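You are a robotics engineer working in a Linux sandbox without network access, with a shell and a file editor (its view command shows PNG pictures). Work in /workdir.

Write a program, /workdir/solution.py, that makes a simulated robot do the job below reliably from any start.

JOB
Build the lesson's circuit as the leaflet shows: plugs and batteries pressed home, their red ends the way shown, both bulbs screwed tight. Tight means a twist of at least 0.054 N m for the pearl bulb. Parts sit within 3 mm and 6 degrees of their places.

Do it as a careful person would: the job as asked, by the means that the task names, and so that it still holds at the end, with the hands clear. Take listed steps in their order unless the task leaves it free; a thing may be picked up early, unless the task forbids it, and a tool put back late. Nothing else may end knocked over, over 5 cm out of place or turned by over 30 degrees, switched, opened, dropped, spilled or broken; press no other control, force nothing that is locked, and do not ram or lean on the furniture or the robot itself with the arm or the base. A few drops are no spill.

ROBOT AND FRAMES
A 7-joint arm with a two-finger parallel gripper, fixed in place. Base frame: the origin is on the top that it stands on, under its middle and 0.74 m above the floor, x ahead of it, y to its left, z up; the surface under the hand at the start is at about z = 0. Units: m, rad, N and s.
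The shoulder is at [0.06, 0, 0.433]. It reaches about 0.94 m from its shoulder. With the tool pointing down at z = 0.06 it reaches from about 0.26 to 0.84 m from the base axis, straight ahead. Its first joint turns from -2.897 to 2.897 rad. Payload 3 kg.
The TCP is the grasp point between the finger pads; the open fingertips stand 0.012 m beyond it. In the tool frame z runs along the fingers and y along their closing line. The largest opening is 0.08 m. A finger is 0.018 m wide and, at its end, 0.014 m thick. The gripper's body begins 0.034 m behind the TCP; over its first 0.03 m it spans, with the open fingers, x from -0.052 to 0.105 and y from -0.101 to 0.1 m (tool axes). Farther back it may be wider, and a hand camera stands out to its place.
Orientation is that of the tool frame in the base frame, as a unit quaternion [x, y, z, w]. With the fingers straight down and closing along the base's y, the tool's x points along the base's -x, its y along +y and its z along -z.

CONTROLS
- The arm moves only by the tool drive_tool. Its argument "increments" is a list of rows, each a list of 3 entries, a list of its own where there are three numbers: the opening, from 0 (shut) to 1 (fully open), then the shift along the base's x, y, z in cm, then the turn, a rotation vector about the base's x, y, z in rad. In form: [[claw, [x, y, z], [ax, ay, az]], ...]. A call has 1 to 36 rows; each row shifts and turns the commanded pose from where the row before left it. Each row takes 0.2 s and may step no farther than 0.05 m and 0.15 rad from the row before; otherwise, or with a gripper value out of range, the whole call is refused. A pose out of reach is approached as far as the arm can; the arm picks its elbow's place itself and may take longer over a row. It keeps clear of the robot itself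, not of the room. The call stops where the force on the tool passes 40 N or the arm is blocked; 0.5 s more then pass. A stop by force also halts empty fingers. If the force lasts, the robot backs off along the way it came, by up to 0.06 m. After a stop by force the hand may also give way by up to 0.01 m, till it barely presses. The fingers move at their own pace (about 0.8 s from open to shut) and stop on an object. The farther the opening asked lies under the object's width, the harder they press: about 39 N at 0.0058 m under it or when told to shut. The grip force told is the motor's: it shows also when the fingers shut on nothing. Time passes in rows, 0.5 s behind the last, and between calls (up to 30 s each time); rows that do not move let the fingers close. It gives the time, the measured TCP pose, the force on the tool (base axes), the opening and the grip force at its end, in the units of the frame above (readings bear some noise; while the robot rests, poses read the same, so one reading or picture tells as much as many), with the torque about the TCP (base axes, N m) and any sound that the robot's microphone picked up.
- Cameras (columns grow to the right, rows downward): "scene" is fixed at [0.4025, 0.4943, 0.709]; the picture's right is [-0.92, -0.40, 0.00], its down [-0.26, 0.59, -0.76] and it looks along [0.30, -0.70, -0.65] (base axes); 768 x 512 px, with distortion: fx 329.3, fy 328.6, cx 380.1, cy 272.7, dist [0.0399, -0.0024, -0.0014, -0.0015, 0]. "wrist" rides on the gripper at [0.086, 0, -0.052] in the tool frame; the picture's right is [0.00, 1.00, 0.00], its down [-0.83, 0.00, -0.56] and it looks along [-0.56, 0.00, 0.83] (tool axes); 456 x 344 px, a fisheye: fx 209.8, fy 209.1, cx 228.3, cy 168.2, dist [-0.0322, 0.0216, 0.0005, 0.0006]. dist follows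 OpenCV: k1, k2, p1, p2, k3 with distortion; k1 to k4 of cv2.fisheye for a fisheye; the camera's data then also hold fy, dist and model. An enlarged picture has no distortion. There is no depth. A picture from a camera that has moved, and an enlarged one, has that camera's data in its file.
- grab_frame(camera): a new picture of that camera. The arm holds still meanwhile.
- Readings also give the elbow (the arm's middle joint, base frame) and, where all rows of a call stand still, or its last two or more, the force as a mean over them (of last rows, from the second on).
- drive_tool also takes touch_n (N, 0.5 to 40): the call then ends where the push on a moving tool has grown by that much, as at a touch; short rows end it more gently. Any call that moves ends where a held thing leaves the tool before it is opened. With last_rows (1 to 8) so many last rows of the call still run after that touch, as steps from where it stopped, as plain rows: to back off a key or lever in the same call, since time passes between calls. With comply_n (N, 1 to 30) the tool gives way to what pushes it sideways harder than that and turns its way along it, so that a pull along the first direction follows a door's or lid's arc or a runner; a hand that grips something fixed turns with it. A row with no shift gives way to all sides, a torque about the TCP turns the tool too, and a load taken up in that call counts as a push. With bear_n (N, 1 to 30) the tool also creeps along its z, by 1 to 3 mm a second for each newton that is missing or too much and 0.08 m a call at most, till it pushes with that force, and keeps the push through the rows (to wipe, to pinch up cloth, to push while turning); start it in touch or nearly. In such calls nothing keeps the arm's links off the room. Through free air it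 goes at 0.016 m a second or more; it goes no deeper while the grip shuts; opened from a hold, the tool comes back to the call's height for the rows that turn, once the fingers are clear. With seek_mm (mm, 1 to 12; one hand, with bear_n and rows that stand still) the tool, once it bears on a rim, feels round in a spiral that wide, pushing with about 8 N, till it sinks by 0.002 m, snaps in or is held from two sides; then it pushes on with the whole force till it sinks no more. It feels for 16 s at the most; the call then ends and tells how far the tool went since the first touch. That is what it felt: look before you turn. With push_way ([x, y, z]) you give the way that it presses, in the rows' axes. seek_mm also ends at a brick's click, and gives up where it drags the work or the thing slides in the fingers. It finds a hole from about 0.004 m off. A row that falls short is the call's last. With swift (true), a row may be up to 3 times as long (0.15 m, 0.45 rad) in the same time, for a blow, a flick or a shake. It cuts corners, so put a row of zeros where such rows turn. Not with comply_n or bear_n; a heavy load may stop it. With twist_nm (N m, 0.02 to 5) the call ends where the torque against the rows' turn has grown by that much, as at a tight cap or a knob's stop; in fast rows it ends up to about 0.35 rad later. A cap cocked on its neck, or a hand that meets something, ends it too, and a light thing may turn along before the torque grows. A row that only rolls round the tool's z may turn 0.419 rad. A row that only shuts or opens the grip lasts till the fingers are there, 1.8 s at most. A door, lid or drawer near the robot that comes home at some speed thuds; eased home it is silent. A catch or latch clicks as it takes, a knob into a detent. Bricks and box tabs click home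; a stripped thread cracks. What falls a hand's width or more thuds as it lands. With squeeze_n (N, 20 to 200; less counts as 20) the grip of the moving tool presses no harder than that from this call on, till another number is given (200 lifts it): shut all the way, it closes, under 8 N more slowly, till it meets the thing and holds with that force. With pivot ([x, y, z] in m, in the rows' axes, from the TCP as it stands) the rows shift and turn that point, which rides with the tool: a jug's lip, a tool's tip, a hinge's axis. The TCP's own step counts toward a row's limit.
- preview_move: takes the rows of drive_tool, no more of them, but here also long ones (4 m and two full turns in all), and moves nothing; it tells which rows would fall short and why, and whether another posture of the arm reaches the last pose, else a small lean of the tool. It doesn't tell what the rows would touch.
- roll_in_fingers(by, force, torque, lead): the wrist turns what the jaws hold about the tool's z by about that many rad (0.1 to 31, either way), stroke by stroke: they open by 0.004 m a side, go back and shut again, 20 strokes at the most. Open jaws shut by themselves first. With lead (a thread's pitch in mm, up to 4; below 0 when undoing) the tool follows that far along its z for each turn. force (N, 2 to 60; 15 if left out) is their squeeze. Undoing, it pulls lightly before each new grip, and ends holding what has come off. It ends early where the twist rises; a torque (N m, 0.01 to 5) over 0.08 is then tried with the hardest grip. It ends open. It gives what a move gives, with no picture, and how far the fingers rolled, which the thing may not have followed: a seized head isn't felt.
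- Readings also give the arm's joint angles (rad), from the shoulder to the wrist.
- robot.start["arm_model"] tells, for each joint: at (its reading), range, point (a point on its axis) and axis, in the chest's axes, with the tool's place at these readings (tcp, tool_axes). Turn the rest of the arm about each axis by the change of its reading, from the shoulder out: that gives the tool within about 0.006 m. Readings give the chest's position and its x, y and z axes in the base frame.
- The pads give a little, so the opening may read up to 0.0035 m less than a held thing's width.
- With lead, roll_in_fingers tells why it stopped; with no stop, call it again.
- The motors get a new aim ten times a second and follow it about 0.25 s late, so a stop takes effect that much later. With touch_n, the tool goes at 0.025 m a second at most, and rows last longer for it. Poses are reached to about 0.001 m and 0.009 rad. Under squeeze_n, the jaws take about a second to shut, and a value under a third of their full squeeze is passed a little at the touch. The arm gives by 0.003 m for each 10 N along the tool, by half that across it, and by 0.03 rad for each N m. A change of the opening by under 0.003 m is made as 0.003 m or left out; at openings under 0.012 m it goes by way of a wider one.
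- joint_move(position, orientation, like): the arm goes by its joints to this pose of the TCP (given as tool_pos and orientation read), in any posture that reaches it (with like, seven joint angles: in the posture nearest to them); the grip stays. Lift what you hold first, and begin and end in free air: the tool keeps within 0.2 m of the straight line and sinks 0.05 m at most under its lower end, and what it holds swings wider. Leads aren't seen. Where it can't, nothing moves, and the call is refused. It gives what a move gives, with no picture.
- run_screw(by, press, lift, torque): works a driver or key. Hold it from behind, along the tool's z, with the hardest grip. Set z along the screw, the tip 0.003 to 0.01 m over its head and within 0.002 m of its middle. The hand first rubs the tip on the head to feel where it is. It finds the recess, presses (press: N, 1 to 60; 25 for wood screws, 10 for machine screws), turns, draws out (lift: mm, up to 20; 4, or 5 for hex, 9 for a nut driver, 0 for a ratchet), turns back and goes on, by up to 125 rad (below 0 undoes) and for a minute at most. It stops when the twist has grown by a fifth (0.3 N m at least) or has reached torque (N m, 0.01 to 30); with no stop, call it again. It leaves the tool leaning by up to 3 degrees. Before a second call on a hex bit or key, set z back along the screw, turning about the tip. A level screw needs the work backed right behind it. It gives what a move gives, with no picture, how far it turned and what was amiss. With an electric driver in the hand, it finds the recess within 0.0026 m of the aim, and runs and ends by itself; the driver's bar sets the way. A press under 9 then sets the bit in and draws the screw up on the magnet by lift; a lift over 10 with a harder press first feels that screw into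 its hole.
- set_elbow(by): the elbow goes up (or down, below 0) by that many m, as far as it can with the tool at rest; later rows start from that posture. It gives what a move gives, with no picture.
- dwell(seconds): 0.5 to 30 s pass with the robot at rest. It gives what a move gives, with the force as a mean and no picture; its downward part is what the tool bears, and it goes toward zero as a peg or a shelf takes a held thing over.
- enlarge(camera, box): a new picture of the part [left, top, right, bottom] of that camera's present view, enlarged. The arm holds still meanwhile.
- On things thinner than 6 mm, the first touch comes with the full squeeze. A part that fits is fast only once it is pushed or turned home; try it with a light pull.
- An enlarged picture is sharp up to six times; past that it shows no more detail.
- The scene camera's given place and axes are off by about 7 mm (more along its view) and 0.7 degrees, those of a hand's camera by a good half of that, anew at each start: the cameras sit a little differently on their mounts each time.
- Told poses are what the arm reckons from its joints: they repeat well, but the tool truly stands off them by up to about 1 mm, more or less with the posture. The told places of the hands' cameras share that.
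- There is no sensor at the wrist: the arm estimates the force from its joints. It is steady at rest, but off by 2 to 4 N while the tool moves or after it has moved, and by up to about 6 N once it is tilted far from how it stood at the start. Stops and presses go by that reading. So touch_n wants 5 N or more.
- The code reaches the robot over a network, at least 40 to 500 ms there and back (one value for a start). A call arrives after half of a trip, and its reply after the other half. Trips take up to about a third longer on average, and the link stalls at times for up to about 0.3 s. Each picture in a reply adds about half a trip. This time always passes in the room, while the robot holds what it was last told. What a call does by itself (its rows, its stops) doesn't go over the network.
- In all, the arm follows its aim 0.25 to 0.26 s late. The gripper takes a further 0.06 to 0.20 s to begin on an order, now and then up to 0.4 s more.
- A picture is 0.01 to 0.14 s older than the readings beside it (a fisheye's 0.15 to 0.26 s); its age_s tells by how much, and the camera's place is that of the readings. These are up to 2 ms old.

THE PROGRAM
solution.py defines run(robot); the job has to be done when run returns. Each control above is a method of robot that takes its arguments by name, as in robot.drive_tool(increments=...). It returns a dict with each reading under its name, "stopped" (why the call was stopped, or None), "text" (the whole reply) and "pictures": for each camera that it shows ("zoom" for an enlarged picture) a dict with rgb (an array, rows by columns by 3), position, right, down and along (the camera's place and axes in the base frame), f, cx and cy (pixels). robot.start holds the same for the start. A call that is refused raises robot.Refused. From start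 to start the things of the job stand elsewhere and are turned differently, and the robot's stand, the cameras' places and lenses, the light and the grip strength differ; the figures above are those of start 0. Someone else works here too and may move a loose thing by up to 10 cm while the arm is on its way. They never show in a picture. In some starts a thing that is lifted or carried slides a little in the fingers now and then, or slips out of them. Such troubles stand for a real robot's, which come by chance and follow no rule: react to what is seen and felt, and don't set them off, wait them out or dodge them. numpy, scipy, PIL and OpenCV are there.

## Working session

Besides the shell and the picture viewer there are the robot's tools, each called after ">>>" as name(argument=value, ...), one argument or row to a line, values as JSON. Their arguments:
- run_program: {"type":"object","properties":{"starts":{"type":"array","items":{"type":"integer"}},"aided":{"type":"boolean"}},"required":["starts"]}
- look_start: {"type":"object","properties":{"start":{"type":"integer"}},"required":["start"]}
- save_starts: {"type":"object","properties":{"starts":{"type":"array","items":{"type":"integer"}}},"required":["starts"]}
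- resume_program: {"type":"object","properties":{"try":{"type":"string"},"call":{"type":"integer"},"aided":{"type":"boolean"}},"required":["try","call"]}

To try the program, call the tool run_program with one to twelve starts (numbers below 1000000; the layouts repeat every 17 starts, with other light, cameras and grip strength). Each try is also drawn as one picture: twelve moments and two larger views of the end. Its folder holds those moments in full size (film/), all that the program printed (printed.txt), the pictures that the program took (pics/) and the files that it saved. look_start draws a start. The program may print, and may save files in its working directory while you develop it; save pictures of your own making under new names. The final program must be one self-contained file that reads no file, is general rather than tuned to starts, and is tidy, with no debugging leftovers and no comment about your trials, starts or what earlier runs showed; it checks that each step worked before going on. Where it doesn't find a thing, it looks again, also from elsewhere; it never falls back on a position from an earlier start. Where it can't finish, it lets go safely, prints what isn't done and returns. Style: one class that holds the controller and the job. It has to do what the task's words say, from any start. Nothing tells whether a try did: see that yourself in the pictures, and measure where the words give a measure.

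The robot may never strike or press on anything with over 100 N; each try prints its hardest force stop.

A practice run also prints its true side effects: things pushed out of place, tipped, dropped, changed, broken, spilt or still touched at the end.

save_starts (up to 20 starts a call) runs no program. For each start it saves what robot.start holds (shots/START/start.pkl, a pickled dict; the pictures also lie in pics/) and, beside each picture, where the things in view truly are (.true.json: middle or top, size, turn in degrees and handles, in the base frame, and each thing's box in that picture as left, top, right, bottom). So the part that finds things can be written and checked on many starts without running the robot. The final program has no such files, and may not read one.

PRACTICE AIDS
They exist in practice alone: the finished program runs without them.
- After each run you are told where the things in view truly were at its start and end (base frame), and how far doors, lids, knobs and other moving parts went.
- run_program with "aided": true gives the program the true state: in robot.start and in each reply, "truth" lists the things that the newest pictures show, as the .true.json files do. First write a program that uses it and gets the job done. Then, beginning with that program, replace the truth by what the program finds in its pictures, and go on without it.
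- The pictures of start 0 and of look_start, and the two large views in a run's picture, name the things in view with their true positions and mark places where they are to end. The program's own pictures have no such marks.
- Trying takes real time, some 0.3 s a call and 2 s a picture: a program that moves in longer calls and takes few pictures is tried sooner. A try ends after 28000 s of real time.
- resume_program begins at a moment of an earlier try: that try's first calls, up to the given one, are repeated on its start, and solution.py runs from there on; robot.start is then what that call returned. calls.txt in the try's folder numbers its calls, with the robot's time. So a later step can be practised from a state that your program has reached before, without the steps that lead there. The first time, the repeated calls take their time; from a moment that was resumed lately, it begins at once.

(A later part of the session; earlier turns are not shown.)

```bash
cd /workdir; cat src/c_vision.py
```

```text
# ---------------------------------------------------------------- pictures

def lens_pixels(lens, points):
    """Pixels in a camera's plain picture of points given in its own frame."""
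    matrix = np.array([[lens['f'], 0, lens['cx']], [0, lens.get('fy', lens['f']), lens['cy']], [0, 0, 1]])
    bend = cv2.fisheye.projectPoints if lens.get('model') == 'fisheye' else cv2.projectPoints
    pixels = bend(points.reshape(-1, 1, 3), np.zeros(3), np.zeros(3), matrix, lens.get('dist', np.zeros(4)))[0]
    return pixels.reshape(-1, 2)


def camera_pose(picture):
    axes = np.column_stack([picture[name] for name in ('right', 'down', 'along')])
    return pose(picture['position'], Rotation.from_matrix(axes).as_matrix())


def as_view(picture, gain, fix, blinds):
    """An enlarged picture, with its colours balanced and its camera's place corrected."""
    image = cv2.GaussianBlur(picture['rgb'].astype(np.float32) * np.float32(gain), (0, 0), 0.7)
    return SimpleNamespace(image=image, eye=camera_pose(picture) @ fix, focal=picture['f'], blinds=blinds,
                           centre=np.array([picture['cx'], picture['cy']]) - 0.5)


def project(view, points):
    local = (points - view.eye[:3, 3]) @ view.eye[:3, :3]
    return local[..., :2] / np.maximum(local[..., 2:], MM) * view.focal + view.centre


def on_level(view, pixels, height):
    """The points of the given height that the pixels show."""
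    pixels = np.asarray(pixels, float)
    rays = np.concatenate([(pixels - view.centre) / view.focal, np.ones_like(pixels[..., :1])], -1) @ view.eye[:3, :3].T
    return view.eye[:3, 3] + rays * (height - view.eye[2, 3]) / np.minimum(rays[..., 2:], -0.05)


def inside(view, pixels, margin=3):
    return ((pixels > margin) & (pixels < np.array(view.image.shape[1::-1]) - 1 - margin)).all(-1)


def sample(image, pixels):
    return cv2.remap(image, pixels.astype(np.float32), None, cv2.INTER_LINEAR, borderMode=cv2.BORDER_REPLICATE)


def from_above(view, frame, reach, height, cell=MM):
    """The level of the given height as seen in the view: its colours, its points, and which of them are in view."""
    x, y = np.meshgrid(np.arange(-reach[0], reach[0], cell), np.arange(-reach[1], reach[1], cell))
    points = apply(frame, np.dstack([x, y, 0 * x]))
    points[..., 2] = height
    pixels = project(view, points)
    return sample(view.image, pixels), points, inside(view, pixels)


def tints(colours):
    red, green, blue = colours[..., 0], colours[..., 1], colours[..., 2]
    total = red + green + blue + 0.12
    return (red - blue) / total, (2 * green - red - blue) / (1.73 * total), np.log(total)


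def likeness(tint, paint):
    """From 0 to 1: how well the tints go with the paint."""
    (a, b, level), (u, v, pale, deep, dark, bright) = tint, np.moveaxis(paint, -1, 0)
    share = np.clip((a * u + b * v) / (u * u + v * v), pale, deep)
    off = ((a - share * u) ** 2 + (b - share * v) ** 2) / 0.03 ** 2 + ((level - np.clip(level, dark, bright)) / 0.2) ** 2
    return 1 / (1 + off * off / 4)


def blobs(mask, smallest, largest):
    """The pixels, as column and row, of each connected patch whose area lies within the limits."""
    count, labels, stats, _ = cv2.connectedComponentsWithStats(mask.astype(np.uint8))
    return [np.argwhere(labels == k)[:, ::-1] for k in range(1, count) if smallest <= stats[k, 4] <= largest]


# ---------------------------------------------------------------- fitting shapes to pictures

def outline(model, T, eye, blinds=()):
    """Points on the edges of the model that the eye sees, their outward normals and the paints within them."""
    own = apply(inverse(T), eye)
    ahead = unit(-own)
    right = unit(np.cross(ahead, np.eye(3)[np.argmin(np.abs(ahead))]))
    basis = np.array([right, np.cross(ahead, right)])
    rows = [model.marks[np.einsum('ni,ni->n', unit(own - model.marks[:, :3]), model.marks[:, 6:9]) > 0.2]]
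    for solid in model.solids:
        rays = solid.points - own
        seen = rays @ basis.T * np.linalg.norm(own) / np.maximum(rays @ ahead, MM)[:, None]
        hull = cv2.convexHull(seen.astype(np.float32) * 1000, clockwise=True, returnPoints=False)[:, 0]
        points, ways = along(np.c_[seen, solid.points][hull], model.spacing)
        rows.append(np.c_[points[:, 2:], ways[:, 2:], np.zeros((len(ways), 3)), np.tile(solid.paint, (len(ways), 1))])
    rows = np.vstack(rows)
    points = apply(T, rows[:, :3])
    normals = unit(np.cross(points - eye, rows[:, 3:6] @ T[:3, :3].T))
    clear = ~hidden(points, eye, *stacked(placed(T, model.cores) + list(blinds)))
    return points[clear], normals[clear], rows[clear, 9:].astype(np.float32)


def find_edges(view, model, T, reach, blinds):
    """For each point of the model's outline, the offset to the likeliest edge in the view and its quality."""
    points, normals, paints = outline(model, T, view.eye[:3, 3], view.blinds + blinds)
    shown = inside(view, project(view, points))
    points, normals, paints = points[shown], normals[shown], paints[shown]
    if not len(points):
        return points, normals, np.zeros(0), np.zeros(0), np.zeros(0)
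    pixel = (points - view.eye[:3, 3]) @ view.eye[:3, 2] / view.focal
    step = np.maximum(0.8 * pixel, reach / 10)
    count = int(2 * reach / step.min()) + 5
    offsets = step[:, None] * np.arange(-count, count + 1)
    colours = sample(view.image, project(view, points[:, None] + offsets[..., None] * normals[:, None]))
    like = likeness(tints(colours), paints[:, None])
    slope = np.linalg.norm(colours[:, 2:] - colours[:, :-2], axis=-1) / (colours.mean((1, 2)) + 0.2)[:, None]
    before, here, after = slope[:, 1:-3], slope[:, 2:-2], slope[:, 3:-1]
    offsets = offsets[:, 3:-3] + step[:, None] * np.clip((after - before) / (4 * here - 2 * after - 2 * before + 1e-6), -1, 1)
    within, beyond = np.maximum(like[:, :-6], like[:, 1:-5]), np.minimum(like[:, 6:], like[:, 5:-1])
    quality = (here >= np.maximum(before, after)) * here ** 2 / (here ** 2 + 0.06 ** 2) * (0.3 + 0.7 * within)
    merit = quality * (1.4 - beyond) * here ** 0.3 * np.exp(-0.5 * (offsets / np.maximum(reach, step[:, None])) ** 2)
    best = np.arange(len(points)), merit.argmax(1)
    return points, normals, offsets[best], quality[best], pixel


def fit(model, T, views, reaches, slack, axes=np.eye(3), blinds=(), expected=None, calibrate=False):
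    """Moves the pose till the model's edges lie on the views' edges; returns it and each edge point's support.

    The slack is the spread, along and about the axes, round the expected pose. Several views may each be off a
    little. With calibrate, the error that their cameras have in common is found and taken out of them.
    """
    expected = T if expected is None else expected
    wobble = 0.5 * MM if len(views) > 1 else 1e-6
    prior = np.diag(1 / np.r_[slack, np.repeat([0.01, 0.02] if calibrate else [1e-6, 1e-6], 3), [wobble] * 3 * len(views)])
    prior[:6, :6] = prior[:6, :6] @ np.kron(np.eye(2), axes.T)
    shifts = np.zeros((len(views), 3))
    for reach in np.multiply(reaches, MM):
        found = []
        for k, view in enumerate(views):
            seen, R = moved(T, shifts[k]), view.eye[:3, :3]
            points, normals, offsets, qualities, pixel = find_edges(view, model, seen, reach, list(blinds))
            rows = np.c_[normals, np.cross(points - seen[:3, 3], normals), -normals @ R,
                         np.cross(normals, points - view.eye[:3, 3]) @ R, np.kron(np.eye(len(views))[k], normals)]
            found.append((rows, offsets, qualities, 0.2 * MM + 0.6 * pixel))
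        rows, offsets, qualities, spreads = map(np.concatenate, zip(*found))
        pull = prior @ np.r_[difference(expected, T), np.zeros(6), -shifts.ravel()]
        step = np.zeros(len(prior))
        for width in (1.0, 0.6, 0.3):
            scale = np.maximum(spreads, width * reach)
            weights = np.sqrt(qualities) / (1 + ((offsets - rows @ step) / scale) ** 2) / (2 * scale)
            system = np.vstack([rows * weights[:, None], prior])
            step = np.linalg.solve(system.T @ system, system.T @ np.r_[offsets * weights, pull])
        T, shifts = nudged(T, step[:6]), shifts + step[12:].reshape(-1, 3)
        for view in views if calibrate else ():
            view.eye = view.eye @ nudged(np.eye(4), step[6:12])
    return T, qualities * np.exp(-0.5 * ((offsets - rows @ step) / (1.5 * spreads)) ** 2)


def merit(found):
    return (found[1] - 0.4).sum()


def agreement(found):
    return found[1].sum() / max(len(found[1]), 40)


def painted(kind, T, views):
    """From 0 to 1: whether each of the thing's paints shows where it should."""
    shares = []
    for solid in kind.rough.solids:
        middle = solid.points.mean(0)
        points = apply(T, middle + np.array([0.3, 0.55, 0.8])[:, None, None] * (solid.points - middle))
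        shares.append(max(likeness(tints(sample(view.image, project(view, points))), solid.paint).mean() for view in views))
    return min(1.0, min(shares) / 0.2)


LOOSE = (0.02, 0.02, 0.02, 0.5, 0.5, 0.5)
RESTING = (0.02, 0.02, 0.7 * MM, 0.004, 0.004, 0.5)


# ---------------------------------------------------------------- finding things

def spot_panel(view):
    """The panel's rough pose from the pattern of its brass rings, or None."""
    middle = on_level(view, np.array(view.image.shape[1::-1]) / 2, PANEL_TOP)
    colours, points, shown = from_above(view, pose(middle), (0.35, 0.35), PANEL_TOP)
    blueness = np.log(colours[..., 2] + 0.05) - np.log(colours[..., :2].mean(-1) + 0.05)
    brass = cv2.GaussianBlur(blueness, (0, 0), 7) - cv2.GaussianBlur(blueness, (0, 0), 2.5)
    spots = points[shown & (brass > 0.05) & (brass == ndimage.maximum_filter(brass, 25))]
    spots = spots[:, 0] + 1j * spots[:, 1]
    rings = (RINGS[:, 0] + 1j * RINGS[:, 1]) * MM
    best = (0, None, None)
    for first, second in itertools.permutations(spots, 2):
        if abs(abs(second - first) - 2 * PIN_OFFSET * MM) < 3 * MM:
            trials = first + (second - first) / abs(second - first) * (rings - rings[::2, None])
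            misses = np.abs(trials[..., None] - spots)
            votes = np.exp(-(misses.min(2) / 0.008) ** 2).sum(1)
            if votes.max() > best[0]:
                best = (votes.max(), misses[votes.argmax()].min(1) < 0.01, spots[misses[votes.argmax()].argmin(1)])
    votes, good, found = best
    if votes < 15:
        return None
    yaw = np.angle(np.vdot(rings[good] - rings[good].mean(), found[good] - found[good].mean()))
    place = found[good].mean() - rings[good].mean() * np.exp(1j * yaw)
    return flat(place.real, place.imag, 0, yaw)


def edge_maps(view, tolerance):
    """For each of eight directions, how sharp an edge across it lies within the tolerance; stacked one below another."""
    level = cv2.blur(view.image.mean(2), (15, 15)) + 0.2
    dx, dy = (cv2.Sobel(view.image, -1, *order, scale=0.2) for order in ((1, 0), (0, 1)))
    xx, xy, yy = (cv2.blur((a * b).sum(2), (3, 3)) / level ** 2 for a, b in ((dx, dx), (dx, dy), (dy, dy)))
    size = 2 * int(tolerance) + 1
    window = cv2.getStructuringElement(cv2.MORPH_ELLIPSE, (size, size))
    maps = []
    for angle in np.arange(8, dtype=np.float32) * np.float32(np.pi / 4):
        across = (xx - yy) * np.cos(angle) + 2 * xy * np.sin(angle)
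        sharp = np.maximum(across / (xx + yy + 0.07 ** 2), 0) ** 2
        maps.append(cv2.blur(cv2.dilate(sharp, window), (size, size)))
    return np.vstack(maps)


def ground(points, boards):
    """The height of the table or the board under each point."""
    heights = np.zeros(np.shape(points)[:-1])
    for board in boards:
        over = (np.abs(apply(inverse(board.pose), points)[..., :2]) < board.kind.boxes[0][1][:2]).all(-1)
        heights = np.where(over, board.kind.top, heights)
    return heights


def settled(kind, T, boards):
    """The nearest pose in which the thing rests on what is under it."""
    def tip(rest):
        return np.arccos(np.clip(T[2, :3] @ rest[0], -1, 1)) - rest[1] * DEG
    rest = min(kind.rests, key=lambda rest: abs(tip(rest)))
    axes = turn(unit(np.cross(T[:3, :3] @ rest[0], Z)), tip(rest)) @ T[:3, :3]
    return pose((*T[:2, 3], ground(T[:3, 3], boards) + rest[2] * MM), axes)


def guesses(kind, views, near, boards, taken):
    """The likeliest rough poses of a kind of thing close to a point: those at rest, and any."""
    steps = np.arange(-24, 25, 3) * MM
    places = np.array(list(itertools.product(near[0] + steps, near[1] + steps, np.array([0, 10, 19, -9]) * MM)))
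    lifts = places[:, 2].copy()
    places[:, 2] = ground(places, boards) + kind.rests[0][2] * MM + lifts
    free = np.all([places[:, 2] > 5 * MM] + [np.linalg.norm(places - other, axis=1) > 0.013 for other in taken], 0)
    places, lifts = places[free], lifts[free]
    scores = np.zeros((len(kind.attitudes), len(places)))
    paints = np.array([solid.paint for solid in kind.rough.solids])
    for view in views:
        eye, down = view.eye[:3, 3], np.array([0, len(view.image)])
        depth, depths = (near - eye) @ view.eye[:3, 2], (places - eye) @ view.eye[:3, 2]
        edges, tint = edge_maps(view, 1.5 * MM * view.focal / depth), tints(view.image)
        colours = np.vstack([cv2.blur(likeness(tint, paint), (5, 5)) for paint in paints])
        middles, scales = project(view, places)[:, None], (depth / depths)[:, None, None]
        for k, attitude in enumerate(kind.attitudes):
            points, normals, within = outline(kind.rough, pose(near, attitude), eye)
            pixels = project(view, points)
            outward = project(view, points + 2.5 * MM * normals) - pixels
            at = middles + (pixels - project(view, near)) * scales
            direction = np.round(np.arctan2(outward[:, 1], outward[:, 0]) / (np.pi / 8))[:, None] % 8 * down
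            layer = np.abs(within[:, None] - paints).sum(2).argmin(1)[:, None] * down
            score = (sample(edges, at + direction) + 0.6 * sample(colours, at + (layer - outward))
                     - 0.3 * sample(colours, at + (layer + outward)))
            scores[k] += (score * inside(view, at)).mean(1)
    level = np.array([np.allclose(settled(kind, pose(axes=R), [])[:3, :3], R, atol=0.01) for R in kind.attitudes])
    return [[pose(places[table[k].argmax()], kind.attitudes[k]) for k in np.argsort(-table.max(1))[:4]]
            for table in (scores * level[:, None] * (lifts == 0), scores)]


def locate(kind, views, near, boards, blinds, taken=()):
    """The best fit of a kind of thing close to a point; one at rest is preferred to one that leans."""
    def refine(model, T, reaches, resting):
        start = settled(kind, T, boards) if resting else T
        return fit(model, start, views, reaches, RESTING if resting else LOOSE, blinds=blinds)

    best = []
    for resting, starts in zip((True, False), guesses(kind, views, near, boards, taken)):
        rough = sorted((refine(kind.rough, T, (3, 2, 1.5, 1), resting) for T in starts), key=merit)
        starts = [T @ twin for T, _ in rough[-1:] for twin in kind.twins] + [T for T, _ in best]
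        best.append(max((refine(kind.shape, T, (2, 1.2, 0.8, 0.5), resting) for T in starts), key=merit))
    lying, leaning = best
    off = difference(leaning[0], settled(kind, leaning[0], boards))
    if abs(off[2]) < 5 * MM and np.linalg.norm(off[3:]) < 7 * DEG:
        return max(lying, refine(kind.shape, leaning[0], (2, 1.2, 0.8, 0.5), True), key=merit)
    return leaning if merit(leaning) > merit(lying) + 0.12 * abs(merit(lying)) + 4 else lying


def conviction(kind, found, views):
    """How surely a fit shows that kind of thing; edges that it would have hidden from view count against it."""
    edges = sum(len(outline(kind.shape, found[0], view.eye[:3, 3])[0]) for view in views)
    return (merit(found) - 0.2 * (edges - len(found[1]))) / np.sqrt(edges + 1) * painted(kind, found[0], views)


def identify(views, near, boards, blinds, taken):
    """The part that lies close to a point, away from the places taken, or None."""
    around = [tints(from_above(view, pose(near), (0.035, 0.035), near[2])[0]) for view in views]
    slabs, parts = stacked([placed(board.pose, board.kind.boxes)[0] for board in boards]), []
    for kind in KINDS:
        if min((likeness(tint, kind.paint) > 0.5).sum() for tint in around) > 100:
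            found = locate(kind, views, near, boards, blinds, taken)
            if (all(np.linalg.norm(found[0][:3, 3] - other) > 0.012 for other in taken)
                    and box_gaps([found[0]], kind.boxes[:1], slabs).min() > -4 * MM):
                parts.append(new_part(kind, found[0], conviction(kind, found, views)))
    return max((part for part in parts if part.conviction > 1.3), key=lambda part: part.conviction, default=None)


def new_part(kind, T, sureness, place=None):
    return SimpleNamespace(kind=kind, pose=T, conviction=sureness, place=place, done=False)


def spot_racks(view, frame):
    """Rough poses of the wooden rectangles that the view shows whole."""
    colours, points, shown = from_above(view, frame, (0.3, 0.3), RACK_TOP, 2 * MM)
    wood = cv2.morphologyEx((shown & (likeness(tints(colours), PAINTS['wood']) > 0.5)).astype(np.uint8),
                            cv2.MORPH_OPEN, np.ones((4, 4)))
    found = []
    for blob in blobs(wood, 7000, 16000):
        corners = cv2.boxPoints(cv2.minAreaRect(points[blob[:, 1], blob[:, 0], :2].astype(np.float32)))
        short, long = sorted(np.diff(corners[:3], axis=0), key=np.linalg.norm)
        if np.allclose(np.linalg.norm([short, long], axis=1), (0.2, 0.26), atol=0.025):
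            found.append(flat(*corners.mean(0), 0, np.arctan2(short[1], short[0])))
    return found


def spot_leaflet(view, panel):
    """The middle of the leaflet's foot behind the panel: the nearest long line at which the table turns into paper."""
    best, foot = 0.0, panel @ flat(0, 0.13, 0)
    for yaw in np.arange(-15, 15.1, 0.5) * DEG:
        colours, _, shown = from_above(view, panel @ flat(0, 0.19, 0, yaw), (0.08, 0.07), 0)
        level = np.log(colours.sum(2) + 0.12)
        rise = np.percentile((level[4:] - level[:-4]) * (shown[4:] & shown[:-4]), 30, axis=1)
        if rise.max() > best:
            row = np.argmax(rise > 0.6 * rise.max())
            best, foot = rise.max(), panel @ flat(0, 0.19, 0, yaw) @ flat(0, row * MM - 0.069, 0)
    x, z = np.meshgrid(np.arange(-360, 361), np.arange(4, 100, 2))
    pixels = project(view, apply(foot @ LEAFLET_LEAN, np.dstack([x, 0 * x, z]) * MM))
    level = ndimage.median_filter(np.percentile(np.log(sample(view.image, pixels).sum(2) + 0.12), 90, axis=0), 21)
    shown = inside(view, pixels).mean(0) > 0.5
    rise = (level[8:] - level[:-8]) * (shown[8:] & shown[:-8])
    left = np.argmax(rise[:-LEAFLET_WIDTH] - rise[LEAFLET_WIDTH:])
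    return foot @ flat((x[0, left + 4] + LEAFLET_WIDTH / 2) * MM, 0, 0)


def strangers(view, frame, reach, boards, blinds):
    """What stands out from the table and the boards: a mask of small things, one of bulky ones, and their points."""
    def disk(size):
        return cv2.getStructuringElement(cv2.MORPH_ELLIPSE, (size, size))

    def tidy(mask, *steps):
        for operation, size in steps:
            mask = cv2.morphologyEx(mask.astype(np.uint8), operation, disk(size))
        return mask > 0

    colours, points, shown = from_above(view, frame, reach, RACK_TOP, 2 * MM)
    shown &= ~hidden(points.reshape(-1, 3), view.eye[:3, 3], *stacked(view.blinds + blinds)).reshape(shown.shape)
    tint, heights = tints(colours), ground(points, boards)
    like = {name: likeness(tint, paint) > 0.5 for name, paint in PAINTS.items()}
    vivid = shown & np.any([like[name] for name in ('blue', 'navy', 'green', 'yellow', 'orange', 'red')], 0) & ~like['wood']
    neutral = shown & (np.hypot(tint[0], tint[1]) < 0.07)
    rim = tidy(heights > 0, (cv2.MORPH_GRADIENT, 5))
    dark = neutral & (cv2.morphologyEx(tint[2], cv2.MORPH_BLACKHAT, disk(25)) > 0.5) & (tint[2] < 0.1)
    pale = neutral & (cv2.morphologyEx(tint[2], cv2.MORPH_TOPHAT, disk(17)) > 0.12)
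    bulky = np.zeros_like(vivid)
    for blob in blobs(tidy(vivid, (cv2.MORPH_CLOSE, 3), (cv2.MORPH_OPEN, 3)), 1400, np.inf):
        bulky[blob[:, 1], blob[:, 0]] = True
    mask = vivid | dark | (pale & (heights < PANEL_TOP)) | (neutral & (heights == RACK_TOP) & ~rim)
    return tidy(mask & ~tidy(bulky, (cv2.MORPH_DILATE, 5)), (cv2.MORPH_CLOSE, 3), (cv2.MORPH_OPEN, 4)), bulky, points


def likeliest(chart, things, boards, tried):
    """The most thing-like spot of a chart that no known thing explains: its score and its point.

    The spots tried so far come with the share of its score that each keeps.
    """
    mask = chart.mask.astype(np.float32)
    pixels = project(chart.view, chart.points)
    known = np.zeros(chart.view.image.shape[:2], np.uint8)
    for thing in things:
        outer = apply(thing.pose, np.vstack([solid.points for solid in thing.kind.shape.solids]))
        cv2.fillConvexPoly(known, cv2.convexHull(np.clip(project(chart.view, outer), -9999, 9999).astype(np.int32)), 1)
    mask *= cv2.dilate(sample(known, pixels), np.ones((5, 5))) == 0
    score = cv2.GaussianBlur(mask, (0, 0), 3) + cv2.GaussianBlur(mask, (0, 0), 6) - cv2.GaussianBlur(mask, (0, 0), 14)
    beside = point_gaps(chart.points, *stacked([placed(board.pose, board.kind.boxes)[0] for board in boards]))
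    score *= np.where((beside < 0.045).sum(-1) > 1, 0.25, 1.0)
    for point, share in tried:
        score[np.linalg.norm(chart.points[..., :2] - point[:2], axis=-1) < 0.018] *= share
    peak = np.unravel_index(score.argmax(), score.shape)
    return score[peak], chart.points[peak]
```

```bash
cd /workdir; cat src/d_motion.py src/e_looking.py
```

```text
# ---------------------------------------------------------------- the robot and its job

TRAVEL_FLOOR, HOVER = 0.08, 0.135
LIFT, SHOVE = 0.03, 0.06
ELBOW_ROOM = 0.155  # How far a socket should be from the trunk's axis.
PANEL_SWERVE = 2.8  # How much the panel turns, in rad a metre, when it is pushed at an outer post.
PLAY = 3.5 * MM
ARM_GAP = 0.015
USUAL_STRAIN = 0.8
TIGHT = 0.08
SURE = 2.5
PATIENCE = 30
ZONES = [(-0.34, 0), (0.34, 0), (0, -0.05), (-0.36, -0.22), (0.36, -0.22), (-0.38, 0.2), (0.38, 0.2), (0, -0.25),
         (-0.58, 0), (0.58, 0)]


class Setback(Exception):
    """A step did not work out."""


class CircuitBuilder:
    """Finds the parts, plans each one's way to its place on the panel and puts it there."""

    def __init__(self, robot):
        self.robot = robot
        self.random = np.random.default_rng(0)
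        self.heard, self.at_rest = '', True
        self.note(robot.start)
        self.aim, self.claw = self.tool, 1.0
        self.lens = robot.start['pictures']['wrist']
        self.mount = inverse(self.tool) @ camera_pose(self.lens)
        self.scene_eye = robot.start['pictures']['scene']['position']
        self.gain, self.fix = 1 / 255, np.eye(4)
        self.panel = self.bench = self.leaflet = self.held = self.in_hand = None
        self.boards, self.parts, self.clutter, self.way_out = [], [], [], []
        self.bare_spots, self.attempts = [], []
        self.last_seen = None
        self.surveyed, self.fumbles, self.patience = False, 0, PATIENCE
        self.places = [SimpleNamespace(step=step, kind=kind, pose=flat(x * MM, y * MM, kind.home))
                       for step, items in enumerate(LESSON) for kind, (x, y) in items]

    # ------------------------------------------------------------ talking to the robot

    def call(self, control, **arguments):
        try:
            reply = getattr(self.robot, control)(**arguments)
        except self.robot.Refused as refusal:
            raise Setback(f'{control} was refused: {refusal}') from None
        if 'tool_pos' in reply:
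            self.note(reply)
        self.at_rest = control in ('dwell', 'enlarge')
        return reply

    def note(self, reply):
        self.tool = pose(reply['tool_pos'], Rotation.from_quat(reply['orientation']).as_matrix())
        self.joints = np.array(reply['joint angles'])
        self.gap, self.load = reply['finger_gap'], reply['force'][2]
        self.heard += str(reply.get('heard') or '')

    def rows(self, waypoints, step):
        rows = []
        for start, end in zip([self.aim, *waypoints], waypoints):
            change = difference(end, start)
            count = int(np.ceil(max(1, np.linalg.norm(change[:3]) / step, np.linalg.norm(change[3:]) / 0.1)))
            rows += [[self.claw, (change[:3] * 100 / count).tolist(), (change[3:] / count).tolist()]] * count
        return rows

    def drive(self, waypoints, step=0.02, **options):
        """Straight lines through the poses; whether the tool got to the last one without a stop."""
        rows = self.rows(waypoints, step)
        for first in range(0, len(rows), 36):
            if self.call('drive_tool', increments=rows[first:first + 36], **options)['stopped']:
                self.aim = self.tool
                self.check_grip()
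                return False
        self.aim = waypoints[-1]
        self.check_grip()
        return True

    def shift(self, by, **options):
        return self.drive([moved(self.aim, by)], **options)

    def settle(self, waypoints):
        """Goes through the poses, and takes out what the readings then show the tool to be off by."""
        arrived = self.drive(waypoints)
        error = difference(waypoints[-1], self.tool)
        if not arrived or np.linalg.norm(error[:3]) > 5 * MM or np.linalg.norm(error[3:]) > 0.05:
            self.aim = self.tool
            raise Setback('the hand did not get where it was sent')
        if np.linalg.norm(error[:3]) > 0.7 * MM or np.linalg.norm(error[3:]) > 0.012:
            self.drive([nudged(self.aim, error)])

    def set_opening(self, opening, **options):
        self.claw = float(np.clip(opening / FULL_OPENING, 0, 1))
        self.drive([self.aim], **options)

    def check_grip(self):
        if self.held and self.gap < 5 * MM:
            part, self.held = self.held, None
            self.lose(part, (self.tool @ self.in_hand)[:3, 3], 'slipped out of the fingers')

    # ------------------------------------------------------------ moving through free air

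    def furniture(self, margin=0.0):
        boxes = STAND + [(pose(self.scene_eye), np.full(3, 0.05))]
        if self.leaflet is not None:
            boxes += placed(self.bench, SURROUNDINGS) + placed(self.leaflet, LEAFLET_BOXES)
        return [(T, half + margin) for T, half in boxes]

    def things(self, *without):
        """The boxes of the boards and of the parts that lie or sit somewhere."""
        return [box for thing in self.boards + self.parts if all(thing is not other for other in (self.held, *without))
                for box in placed(thing.pose, thing.kind.boxes)]

    def room(self, *without):
        """Everything that is known to be in the way, as stacked boxes."""
        table = span((-2000, 2000), (-2000, 2000), (-100, 0))
        return stacked([table] + self.furniture(2.5 * MM) + self.things(*without) + self.clutter)

    def air(self):
        """The same for free travel: a floor covers all that is low, and the leaflet too until it is found."""
        floor = 0.3 if self.leaflet is None else TRAVEL_FLOOR
        return stacked([span((-2000, 2000), (-2000, 2000), (-100, floor / MM))] + self.furniture())

    def carried(self):
        boxes = HAND_BODY + fingers(self.gap)
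        return boxes + placed(self.in_hand, self.held.kind.boxes) if self.held else boxes

    def air_gaps(self, joints, air):
        return np.minimum(arm_gaps(joints, air), box_gaps(link_frames(joints)[:, 7], self.carried(), air).min(1))

    def route(self, goal):
        """Postures from here to the goal, with clear straight joint moves between them."""
        air = self.air()
        nodes = [self.joints, goal]
        needed = min(0.02, self.air_gaps(np.array(nodes), air).min() - 2 * MM)
        for end in nodes[:2]:
            tool = link_frames(end)[7]
            outward = unit((tool[:3, 3] - SHOULDER) * [1, 1, 0])
            for shift in (0.06 * Z, 0.14 * Z, 0.08 * (Z + outward), 0.08 * (Z - outward)):
                nodes.append(nearest_posture(moved(tool, shift), end))
            nodes.append(np.array([np.arctan2(outward[1], outward[0]), -0.3, 0, 2.3, 0, 1.1, end[6]]))
        nodes = [joints for joints in nodes if joints is not None]
        for extra in (0, 30, 80):
            for _ in range(extra):
                mix = nodes[0] + (goal - nodes[0]) * self.random.random() + self.random.normal(0, 0.4, 7)
                nodes.append(np.clip(mix, *JOINT_RANGE.T))
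            nodes = nodes[:2] + [q for q, gap in zip(nodes[2:], self.air_gaps(np.array(nodes), air)[2:]) if gap > needed]
            queue, reached = [(0.0, 0.0, (0,))], set()
            while queue:
                _, length, path = heapq.heappop(queue)
                here = nodes[path[-1]]
                if path[-1] in reached:
                    continue
                if len(path) > 1:
                    before = nodes[path[-2]]
                    samples = np.linspace(before, here, 3 + int(np.linalg.norm(here - before) / 0.04))
                    if self.air_gaps(samples, air).min() < needed:
                        continue
                if path[-1] == 1:
                    return [nodes[k] for k in path[1:]]
                reached.add(path[-1])
                for k, node in enumerate(nodes):
                    if k not in reached:
                        further = length + 0.3 + np.linalg.norm(node - here)
                        heapq.heappush(queue, (further + np.linalg.norm(goal - node), further, path + (k,)))
        raise Setback('there is no clear way for the arm')

    def swing(self, goal, splits=4):
        """One straight joint move; if it is long or the robot refuses it, its halves."""
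        start, tool = self.joints, link_frames(goal)[7]
        if np.abs(goal - start).max() < 1.5 or not splits:
            try:
                reply = self.call('joint_move', position=tool[:3, 3].tolist(), like=goal.tolist(),
                                  orientation=Rotation.from_matrix(tool[:3, :3]).as_quat().tolist())
            except Setback:
                if not splits:
                    raise
            else:
                self.aim = self.tool if reply['stopped'] else tool
                self.check_grip()
                if reply['stopped']:
                    raise Setback('a move was stopped: ' + reply['stopped'])
                return
        self.swing((start + goal) / 2, splits - 1)
        self.swing(goal, splits - 1)

    def travel(self, goal):
        self.withdraw()
        for joints in self.route(goal):
            self.swing(joints)

    def descend(self, tool, way):
        """Takes the hand along a planned way to just above the tool's pose."""
        self.travel(way.joints)
        self.way_out = [moved(tool, shift) for shift in way.up]
        self.settle([moved(tool, shift) for shift in way.down])

    def withdraw(self):
        """Back up into free air along the way that the hand came down."""
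        for _ in range(3):
            ahead = [T for T in self.way_out if T[2, 3] > self.tool[2, 3] + MM]
            if not ahead or self.drive(ahead, step=0.015):
                break
        self.way_out = []

    def best_posture(self, tool, room, needed):
        """The easiest clear posture for the tool's pose, with its cost; (None, inf) if there is none."""
        found = postures(tool)
        costs = strain(found) + 0.02 * ((found - self.joints) ** 2).sum(1)
        order = np.argsort(costs)
        for some, tolerance in ((order[:6], 1.0), (order, np.inf)):
            if len(some):
                gaps = arm_gaps(found[some], room)
                totals = np.where(gaps > needed, costs[some] + 3 * np.exp((needed - gaps) / 0.008), np.inf)
                if totals.min() < costs[some[0]] + tolerance:
                    return found[some[np.argmin(totals)]], totals.min()
        return None, np.inf

    # ------------------------------------------------------------ looking

    def look(self, point, radius):
        """An enlarged view from the hand's camera of a ball round the point."""
        if not self.at_rest:
            self.call('dwell', seconds=0.5)
        local = apply(inverse(self.tool @ self.mount @ self.fix), point)
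        size = np.array(self.lens['rgb'].shape[1::-1])
        half = np.minimum(self.lens['f'] * np.arctan2(radius, np.linalg.norm(local)), size / 2)
        middle = np.clip(lens_pixels(self.lens, local)[0], half, size - half)
        box = np.r_[middle - half, middle + half].round().astype(int).tolist()
        picture = self.call('enlarge', camera='wrist', box=box)['pictures']['zoom']
        return as_view(picture, self.gain, self.fix, placed(self.tool, HAND_BODY + fingers(self.gap)))

    def blinds(self, *without):
        """The boxes that may hide a thing from the camera."""
        boxes = self.things(*without) + self.furniture()
        if self.held and all(self.held is not other for other in without):
            boxes += placed(self.tool @ self.in_hand, self.held.kind.boxes)
        return [(T, np.maximum(half - 1.5 * MM, MM)) for T, half in boxes]

    def view_from(self, point, radius, distance, slant, others=(), heading=None):
        """Takes the camera to a place that suits the distance and slant asked, away from the other views, and looks."""
        count = 4000
        lean = Rotation.from_rotvec(self.random.normal(0, 0.28, (count, 3)) * [1, 1, 0])
        axes = (lean * Rotation.from_rotvec(self.random.uniform(-np.pi, np.pi, (count, 1)) * Z)).as_matrix() @ DOWNWARD
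        leeway = max(0.0, 28 * DEG - np.arctan2(radius, distance)) * self.random.uniform(-1, 1, (2, count))
        rays = unit(np.column_stack([-np.tan(18 * DEG + leeway[0]), np.tan(leeway[1]), np.ones(count)]))
        rays = np.einsum('nij,nj->ni', axes, rays)
        stretch = 1 + self.random.random(count) ** 3
        places = point - (distance * stretch)[:, None] * rays - axes @ self.mount[:3, 3]
        costs = (np.abs(np.arccos(-rays[:, 2]) / DEG - slant) / 8) ** 2 + 4 * (stretch - 1) + lean.magnitude()
        costs += 2 * np.linalg.norm(places - self.tool[:3, 3], axis=1)
        costs += 0.3 * Rotation.from_matrix(axes @ self.tool[:3, :3].T).magnitude()
        for other in others:
            costs += np.maximum(50 - np.arccos(rays @ unit(point - other.eye[:3, 3])) / DEG, 0) / 5
        if heading is not None:
            costs += 3 * (1 - axes[:, :, 0] @ heading)
        wrists = places - 0.207 * axes[:, :, 2] - SHOULDER
        costs[(np.linalg.norm(wrists, axis=1) > 0.78) | (places[:, 2] < HOVER)] = np.inf
        air, blinds, options = self.air(), stacked(self.blinds()), []
        probes = point + 0.3 * radius * np.array([X, -X, Y, -Y, 0 * Z])
        probes[:, 2] = np.maximum(point[2] - 0.01, ground(probes, self.boards) + 5 * MM)
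        for k in np.argsort(costs)[:np.isfinite(costs).sum()]:
            tool = pose(places[k], axes[k])
            if box_gaps([tool], self.carried(), air).min() > 0.02:
                joints, effort = self.best_posture(tool, air, 0.025)
                if joints is not None:
                    covered = hidden(probes, (tool @ self.mount)[:3, 3], *blinds).mean()
                    options.append((costs[k] + effort + 5 * covered, joints))
            if len(options) == 25:
                break
        if not options:
            raise Setback('there is no place to look from')
        self.travel(min(options, key=lambda option: option[0])[1])
        return self.look(point, radius)

    def find_panel(self):
        """Looks down on the table from high up, in one direction after another, till the panel shows."""
        self.leaflet = None
        self.shift((0.42 - self.aim[2, 3]) * Z, step=0.045)
        for reach, bearing in itertools.product((0.44, 0.55), (0.1, -0.5, 0.7, -1.1, 1.3)):
            tool = spun(Z, bearing) @ pose((reach, 0, 0.42), turn(Y, 10 * DEG) @ DOWNWARD)
            joints, _ = self.best_posture(tool, self.air(), ARM_GAP)
            if joints is None:
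                continue
            self.travel(joints)
            view = self.look(apply(spun(Z, bearing), (reach - 0.06, 0, PANEL_TOP)), 0.24)
            T = spot_panel(view)
            if T is not None:
                white = from_above(view, T, (0.14, 0.06), PANEL_TOP)[0].reshape(-1, 3)
                self.gain = 0.7 / 255 / np.median(white, 0)
                self.panel = SimpleNamespace(kind=PANEL, pose=T)
                self.boards, self.bench = [self.panel], T
                return
        raise Setback('the panel was not found')

    def calibrate(self):
        """Views of the panel from all round give its pose and the camera's true place on the hand."""
        middle = apply(self.panel.pose, PANEL_TOP * Z)
        views = [self.view_from(middle, radius, distance, slant, heading=self.panel.pose[:3, :3] @ turn(Z, side * DEG) @ X)
                 for radius, distance, slant, side in ((0.17, 0.33, 8, -90), (0.13, 0.2, 28, -90), (0.13, 0.2, 25, 0),
                                                       (0.17, 0.3, 25, 60), (0.13, 0.2, 25, 180), (0.17, 0.3, 25, 140))]
        told = views[0].eye
        found = fit(PANEL.shape, self.panel.pose, views, (8, 6, 5, 4, 3, 2, 1, 0.7, 0.5),
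                    (1, 1, 0.2 * MM, 0.0003, 0.0003, 1), blinds=self.blinds(self.panel), calibrate=True)
        if agreement(found) < 0.5:
            raise Setback('the views of the panel do not agree')
        self.panel.pose, self.fix = found[0], self.fix @ inverse(told) @ views[0].eye

    def find_racks(self):
        """Finds the rack on either side of the panel; the one that shows bulb holes more clearly is the lamp rack."""
        sides, views = [], []
        for x, y in ZONES[:2]:
            zone = self.panel.pose @ flat(x, y, RACK_TOP)
            for radius, slant in ((0.23, 0), (0.28, 20), (0.32, 30)):
                view = self.view_from(zone[:3, 3], radius, 0.42, slant)
                outlines = sorted(spot_racks(view, zone), key=lambda T: np.linalg.norm(T[:3, 3] - zone[:3, 3]))
                if outlines:
                    sides.append([max((fit(rack.shape, outlines[0] @ spun(Z, yaw), [view], (4, 3, 2, 1, 0.7), RESTING)
                                       for yaw in (0, np.pi)), key=merit) for rack in RACKS])
                    break
            views.append((zone, view))
        sides.sort(key=lambda fits: merit(fits[1]) - merit(fits[0]))
        self.boards += [SimpleNamespace(kind=RACKS[k], pose=fits[k][0]) for k, fits in enumerate(sides)]
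        return [self.chart(zone, view) for zone, view in views]

    def chart(self, zone, view):
        """A map of what stands out in a view; what is bulky there counts as clutter."""
        mask, bulky, points = strangers(view, zone, (0.26, 0.28), self.boards, self.furniture(0.012))
        for row, column in np.argwhere(ndimage.uniform_filter(bulky * 1.0, 9)[4::9, 4::9] > 0.5) * 9 + 4:
            cell = pose((*points[row, column, :2], 0.012), zone[:3, :3])
            if all(np.linalg.norm(cell[:3, 3] - other[:3, 3]) > 0.015 for other, _ in self.clutter):
                self.clutter.append((cell, np.array([0.009, 0.009, 0.012])))
        return SimpleNamespace(view=view, mask=mask, points=points)

    def survey(self):
        self.find_panel()
        view = self.view_from(apply(self.panel.pose, (0, 0.14, 0)), 0.36, 0.45, 10)
        self.leaflet = spot_leaflet(view, self.panel.pose)
        self.calibrate()
        self.leaflet = spot_leaflet(self.view_from(apply(self.leaflet, (0, 0, 0.02)), 0.28, 0.36, 10), self.panel.pose)
        self.search(KINDS, self.find_racks(), thorough=False)
        self.surveyed = True

    def missing(self, kind, sureness=0.0):
        known = sum(part.kind is kind and part.conviction > sureness for part in self.parts)
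        return sum(place.kind is kind for place in self.places) > known

    def search(self, kinds, charts=(), thorough=True):
        """Inspects whatever stands out on the table, zone by zone, till these kinds of part are all accounted for."""
        zones = [self.panel.pose @ flat(x, y, RACK_TOP) for x, y in ZONES]
        if self.last_seen is not None:
            zones.sort(key=lambda zone: np.linalg.norm(zone[:2, 3] - self.last_seen[:2]))
            zones.insert(0, pose((*self.last_seen[:2], RACK_TOP), self.panel.pose[:3, :3]))
        visits = [(zone, 5, 0.45) for zone in zones[len(charts):]]
        visits += [(zone, 35, 0.25) for zone in zones if thorough]
        charts, tried, least = list(charts), [], 0.45
        while any(self.missing(kind, SURE) for kind in kinds):
            shares = [(point, 0.0) for point in tried] + [(point, 0.4) for point in self.bare_spots]
            leads = [likeliest(chart, self.parts, self.boards, shares) for chart in charts]
            score, point = max(leads, key=lambda lead: lead[0], default=(0, None))
            if score > least:
                tried.append(point)
                if not self.inspect(point):
                    self.bare_spots.append(point)
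            elif visits and any(self.missing(kind) for kind in kinds):
                zone, slant, least = visits.pop(0)
                charts.append(self.chart(zone, self.view_from(zone[:3, 3], 0.2, 0.36, slant)))
            else:
                return

    def close_views(self, point):
        first = self.view_from(point, 0.06, 0.22, 28)
        return [first, self.view_from(point, 0.06, 0.22, 28, [first])]

    def inspect(self, point):
        """Close views of a spot, twice where in doubt. A part that lies there becomes known; one too many is forgotten."""
        part, taken = None, [other.pose[:3, 3] for other in self.parts]
        for _ in range(2):
            point = np.r_[point[:2], ground(point, self.boards) + 0.012]
            found = identify(self.close_views(point), point, self.boards, self.blinds(), taken)
            part = max(filter(None, (part, found)), key=lambda each: each.conviction, default=None)
            if not part or part.conviction > SURE:
                break
            point = part.pose[:3, 3]
        if part:
            surplus = not self.missing(part.kind)
            self.parts.append(part)
            if surplus:
                self.forget(min(self.loose(part.kind), key=lambda other: other.conviction))
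        return part

    def follow(self, part, point):
        """Looks how a part has come to rest near the point."""
        self.forget(part)
        self.last_seen = point
        self.inspect(point)

    def standing_at(self, place, views):
        """The part that the views show at a place on the panel, the right way round, or None."""
        kind, home = place.kind, self.panel.pose @ place.pose
        found = max((fit(kind.shape, moved(home, share * kind.rim * Z), views, (3, 2, 1.2, 0.8, 0.5),
                         (2 * MM, 2 * MM, 4 * MM, 0.05, 0.05, 0.05), blinds=self.blinds(self.occupant(place)))
                     for share in (0, 0.35, 0.7)), key=merit)
        off = difference(found[0], home)
        if (agreement(found) > 0.45 and painted(kind, found[0], views) > 0.5 and np.hypot(*off[:2]) < 2.5 * MM
                and -2.5 * MM < off[2] < kind.rim - 2 * MM and abs(off[5]) < 5 * DEG):
            return new_part(kind, moved(home, off[2] * Z), np.inf, place)
        return None

    def look_again(self, places):
        """Finds the parts that the places need; one that was lost may stand at its place, or have moved with its board."""
        if self.last_seen is not None and any(self.missing(place.kind) for place in places):
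            for board in self.boards:
                if ground(self.last_seen, [board]):
                    self.refind(board)
            for place in places:
                point = (self.panel.pose @ place.pose)[:3, 3]
                if self.missing(place.kind) and not self.occupant(place) and np.hypot(*(point - self.last_seen)[:2]) < 0.03:
                    self.parts += filter(None, [self.standing_at(place, self.close_views(point))])
        self.search([place.kind for place in places if self.missing(place.kind)])
        self.last_seen = None

    def forget(self, part):
        self.parts = [other for other in self.parts if other is not part]

    def lose(self, part, point, why):
        self.forget(part)
        self.last_seen = point
        raise Setback(f'the {part.kind.name} {why}')

    def confirm(self, part):
        """Checks from where the hand hovers that the part is still there, and sharpens its pose."""
        view = self.look(part.pose[:3, 3], 0.05)
        across, upward = (MM, 2 * MM) if part.place else (3 * MM, 0.3 * MM)
        found = fit(part.kind.shape, part.pose, [view], (3, 2, 1.2, 0.8, 0.5), (across, across, upward, 0.01, 0.01, 0.1),
                    blinds=self.blinds(part))
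        if agreement(found) < 0.42 or np.linalg.norm(found[0][:3, 3] - part.pose[:3, 3]) > 6 * MM:
            self.lose(part, part.pose[:3, 3], 'is not where it was')
        part.pose = found[0]

    def sight_held(self):
        """Measures how the part lies in the fingers. A bulb shows neither its distance nor its lean well enough."""
        kind, expected = self.held.kind, self.tool @ self.in_hand
        view = self.look(expected[:3, 3], 0.045)
        ray, closing = unit(expected[:3, 3] - view.eye[:3, 3]), self.tool[:3, 1]
        axes = np.column_stack([unit(np.cross(closing, ray)), closing, unit(ray - closing * (ray @ closing))])
        depth, lean = (0.3 * MM, 0.01) if kind is BULB else (4 * MM, 0.3)

        def refine(across, deeper, roll):
            start = nudged(expected, np.r_[axes @ (across, 0, deeper), closing * roll])
            return fit(kind.shape, start, [view], (3, 2, 1.2, 0.8, 0.5, 0.4), (4 * MM, 0.7 * MM, depth, 0.02, lean, 0.02), axes)

        found = refine(0, 0, 0)
        if agreement(found) < 0.6:
            starts = itertools.product((-5 * MM, 0, 5 * MM), (-depth, 0, depth), (-lean, 0, lean))
            found = max((refine(*start) for start in starts), key=merit)
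        if agreement(found) > 0.35:
            self.in_hand = inverse(self.tool) @ found[0]

    def sight_board(self, board, point):
        """The board's pose as the camera sees it from here."""
        view = self.look(point, 0.075)
        slack = (0.7 * MM, 0.7 * MM, 0.5 * MM, 0.002, 0.002, 0.004)
        found = fit(board.kind.shape, board.pose, [view], (3, 2, 1.2, 0.8, 0.5, 0.4), slack, blinds=self.blinds(board))
        if agreement(found) > 0.35:
            return found[0]
        if self.refind(board):
            raise Setback('a board has moved')
        raise Setback('the holes are not to be seen')

    def refind(self, board):
        """Looks at a whole board from above; whether it has moved. What is on it has then moved with it."""
        view = self.view_from(apply(board.pose, board.kind.top * Z), 0.26, 0.42, 5)
        blinds = self.furniture() + (placed(self.tool @ self.in_hand, self.held.kind.boxes) if self.held else [])

        def refine(x, y):
            return fit(board.kind.shape, board.pose @ flat(x, y, 0), [view], (12, 8, 5, 3, 2, 1), RESTING, blinds=blinds)

        found = here = refine(0, 0)
        if agreement(here) < 0.5:
            steps = np.arange(-0.1, 0.11, 0.025)
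            found = max((refine(x, y) for x in steps for y in steps), key=merit)
        if agreement(found) < 0.45 or np.abs(difference(found[0], board.pose) * [1, 1, 0, 0, 0, 0.15]).max() < 2.5 * MM:
            return False
        level = flat(*found[0][:2, 3], 0, np.arctan2(found[0][1, 0], found[0][0, 0]))
        for part in self.parts:
            if ground(part.pose[:3, 3], [board]):
                part.pose = level @ inverse(board.pose) @ part.pose
        board.pose = level
        return True
```

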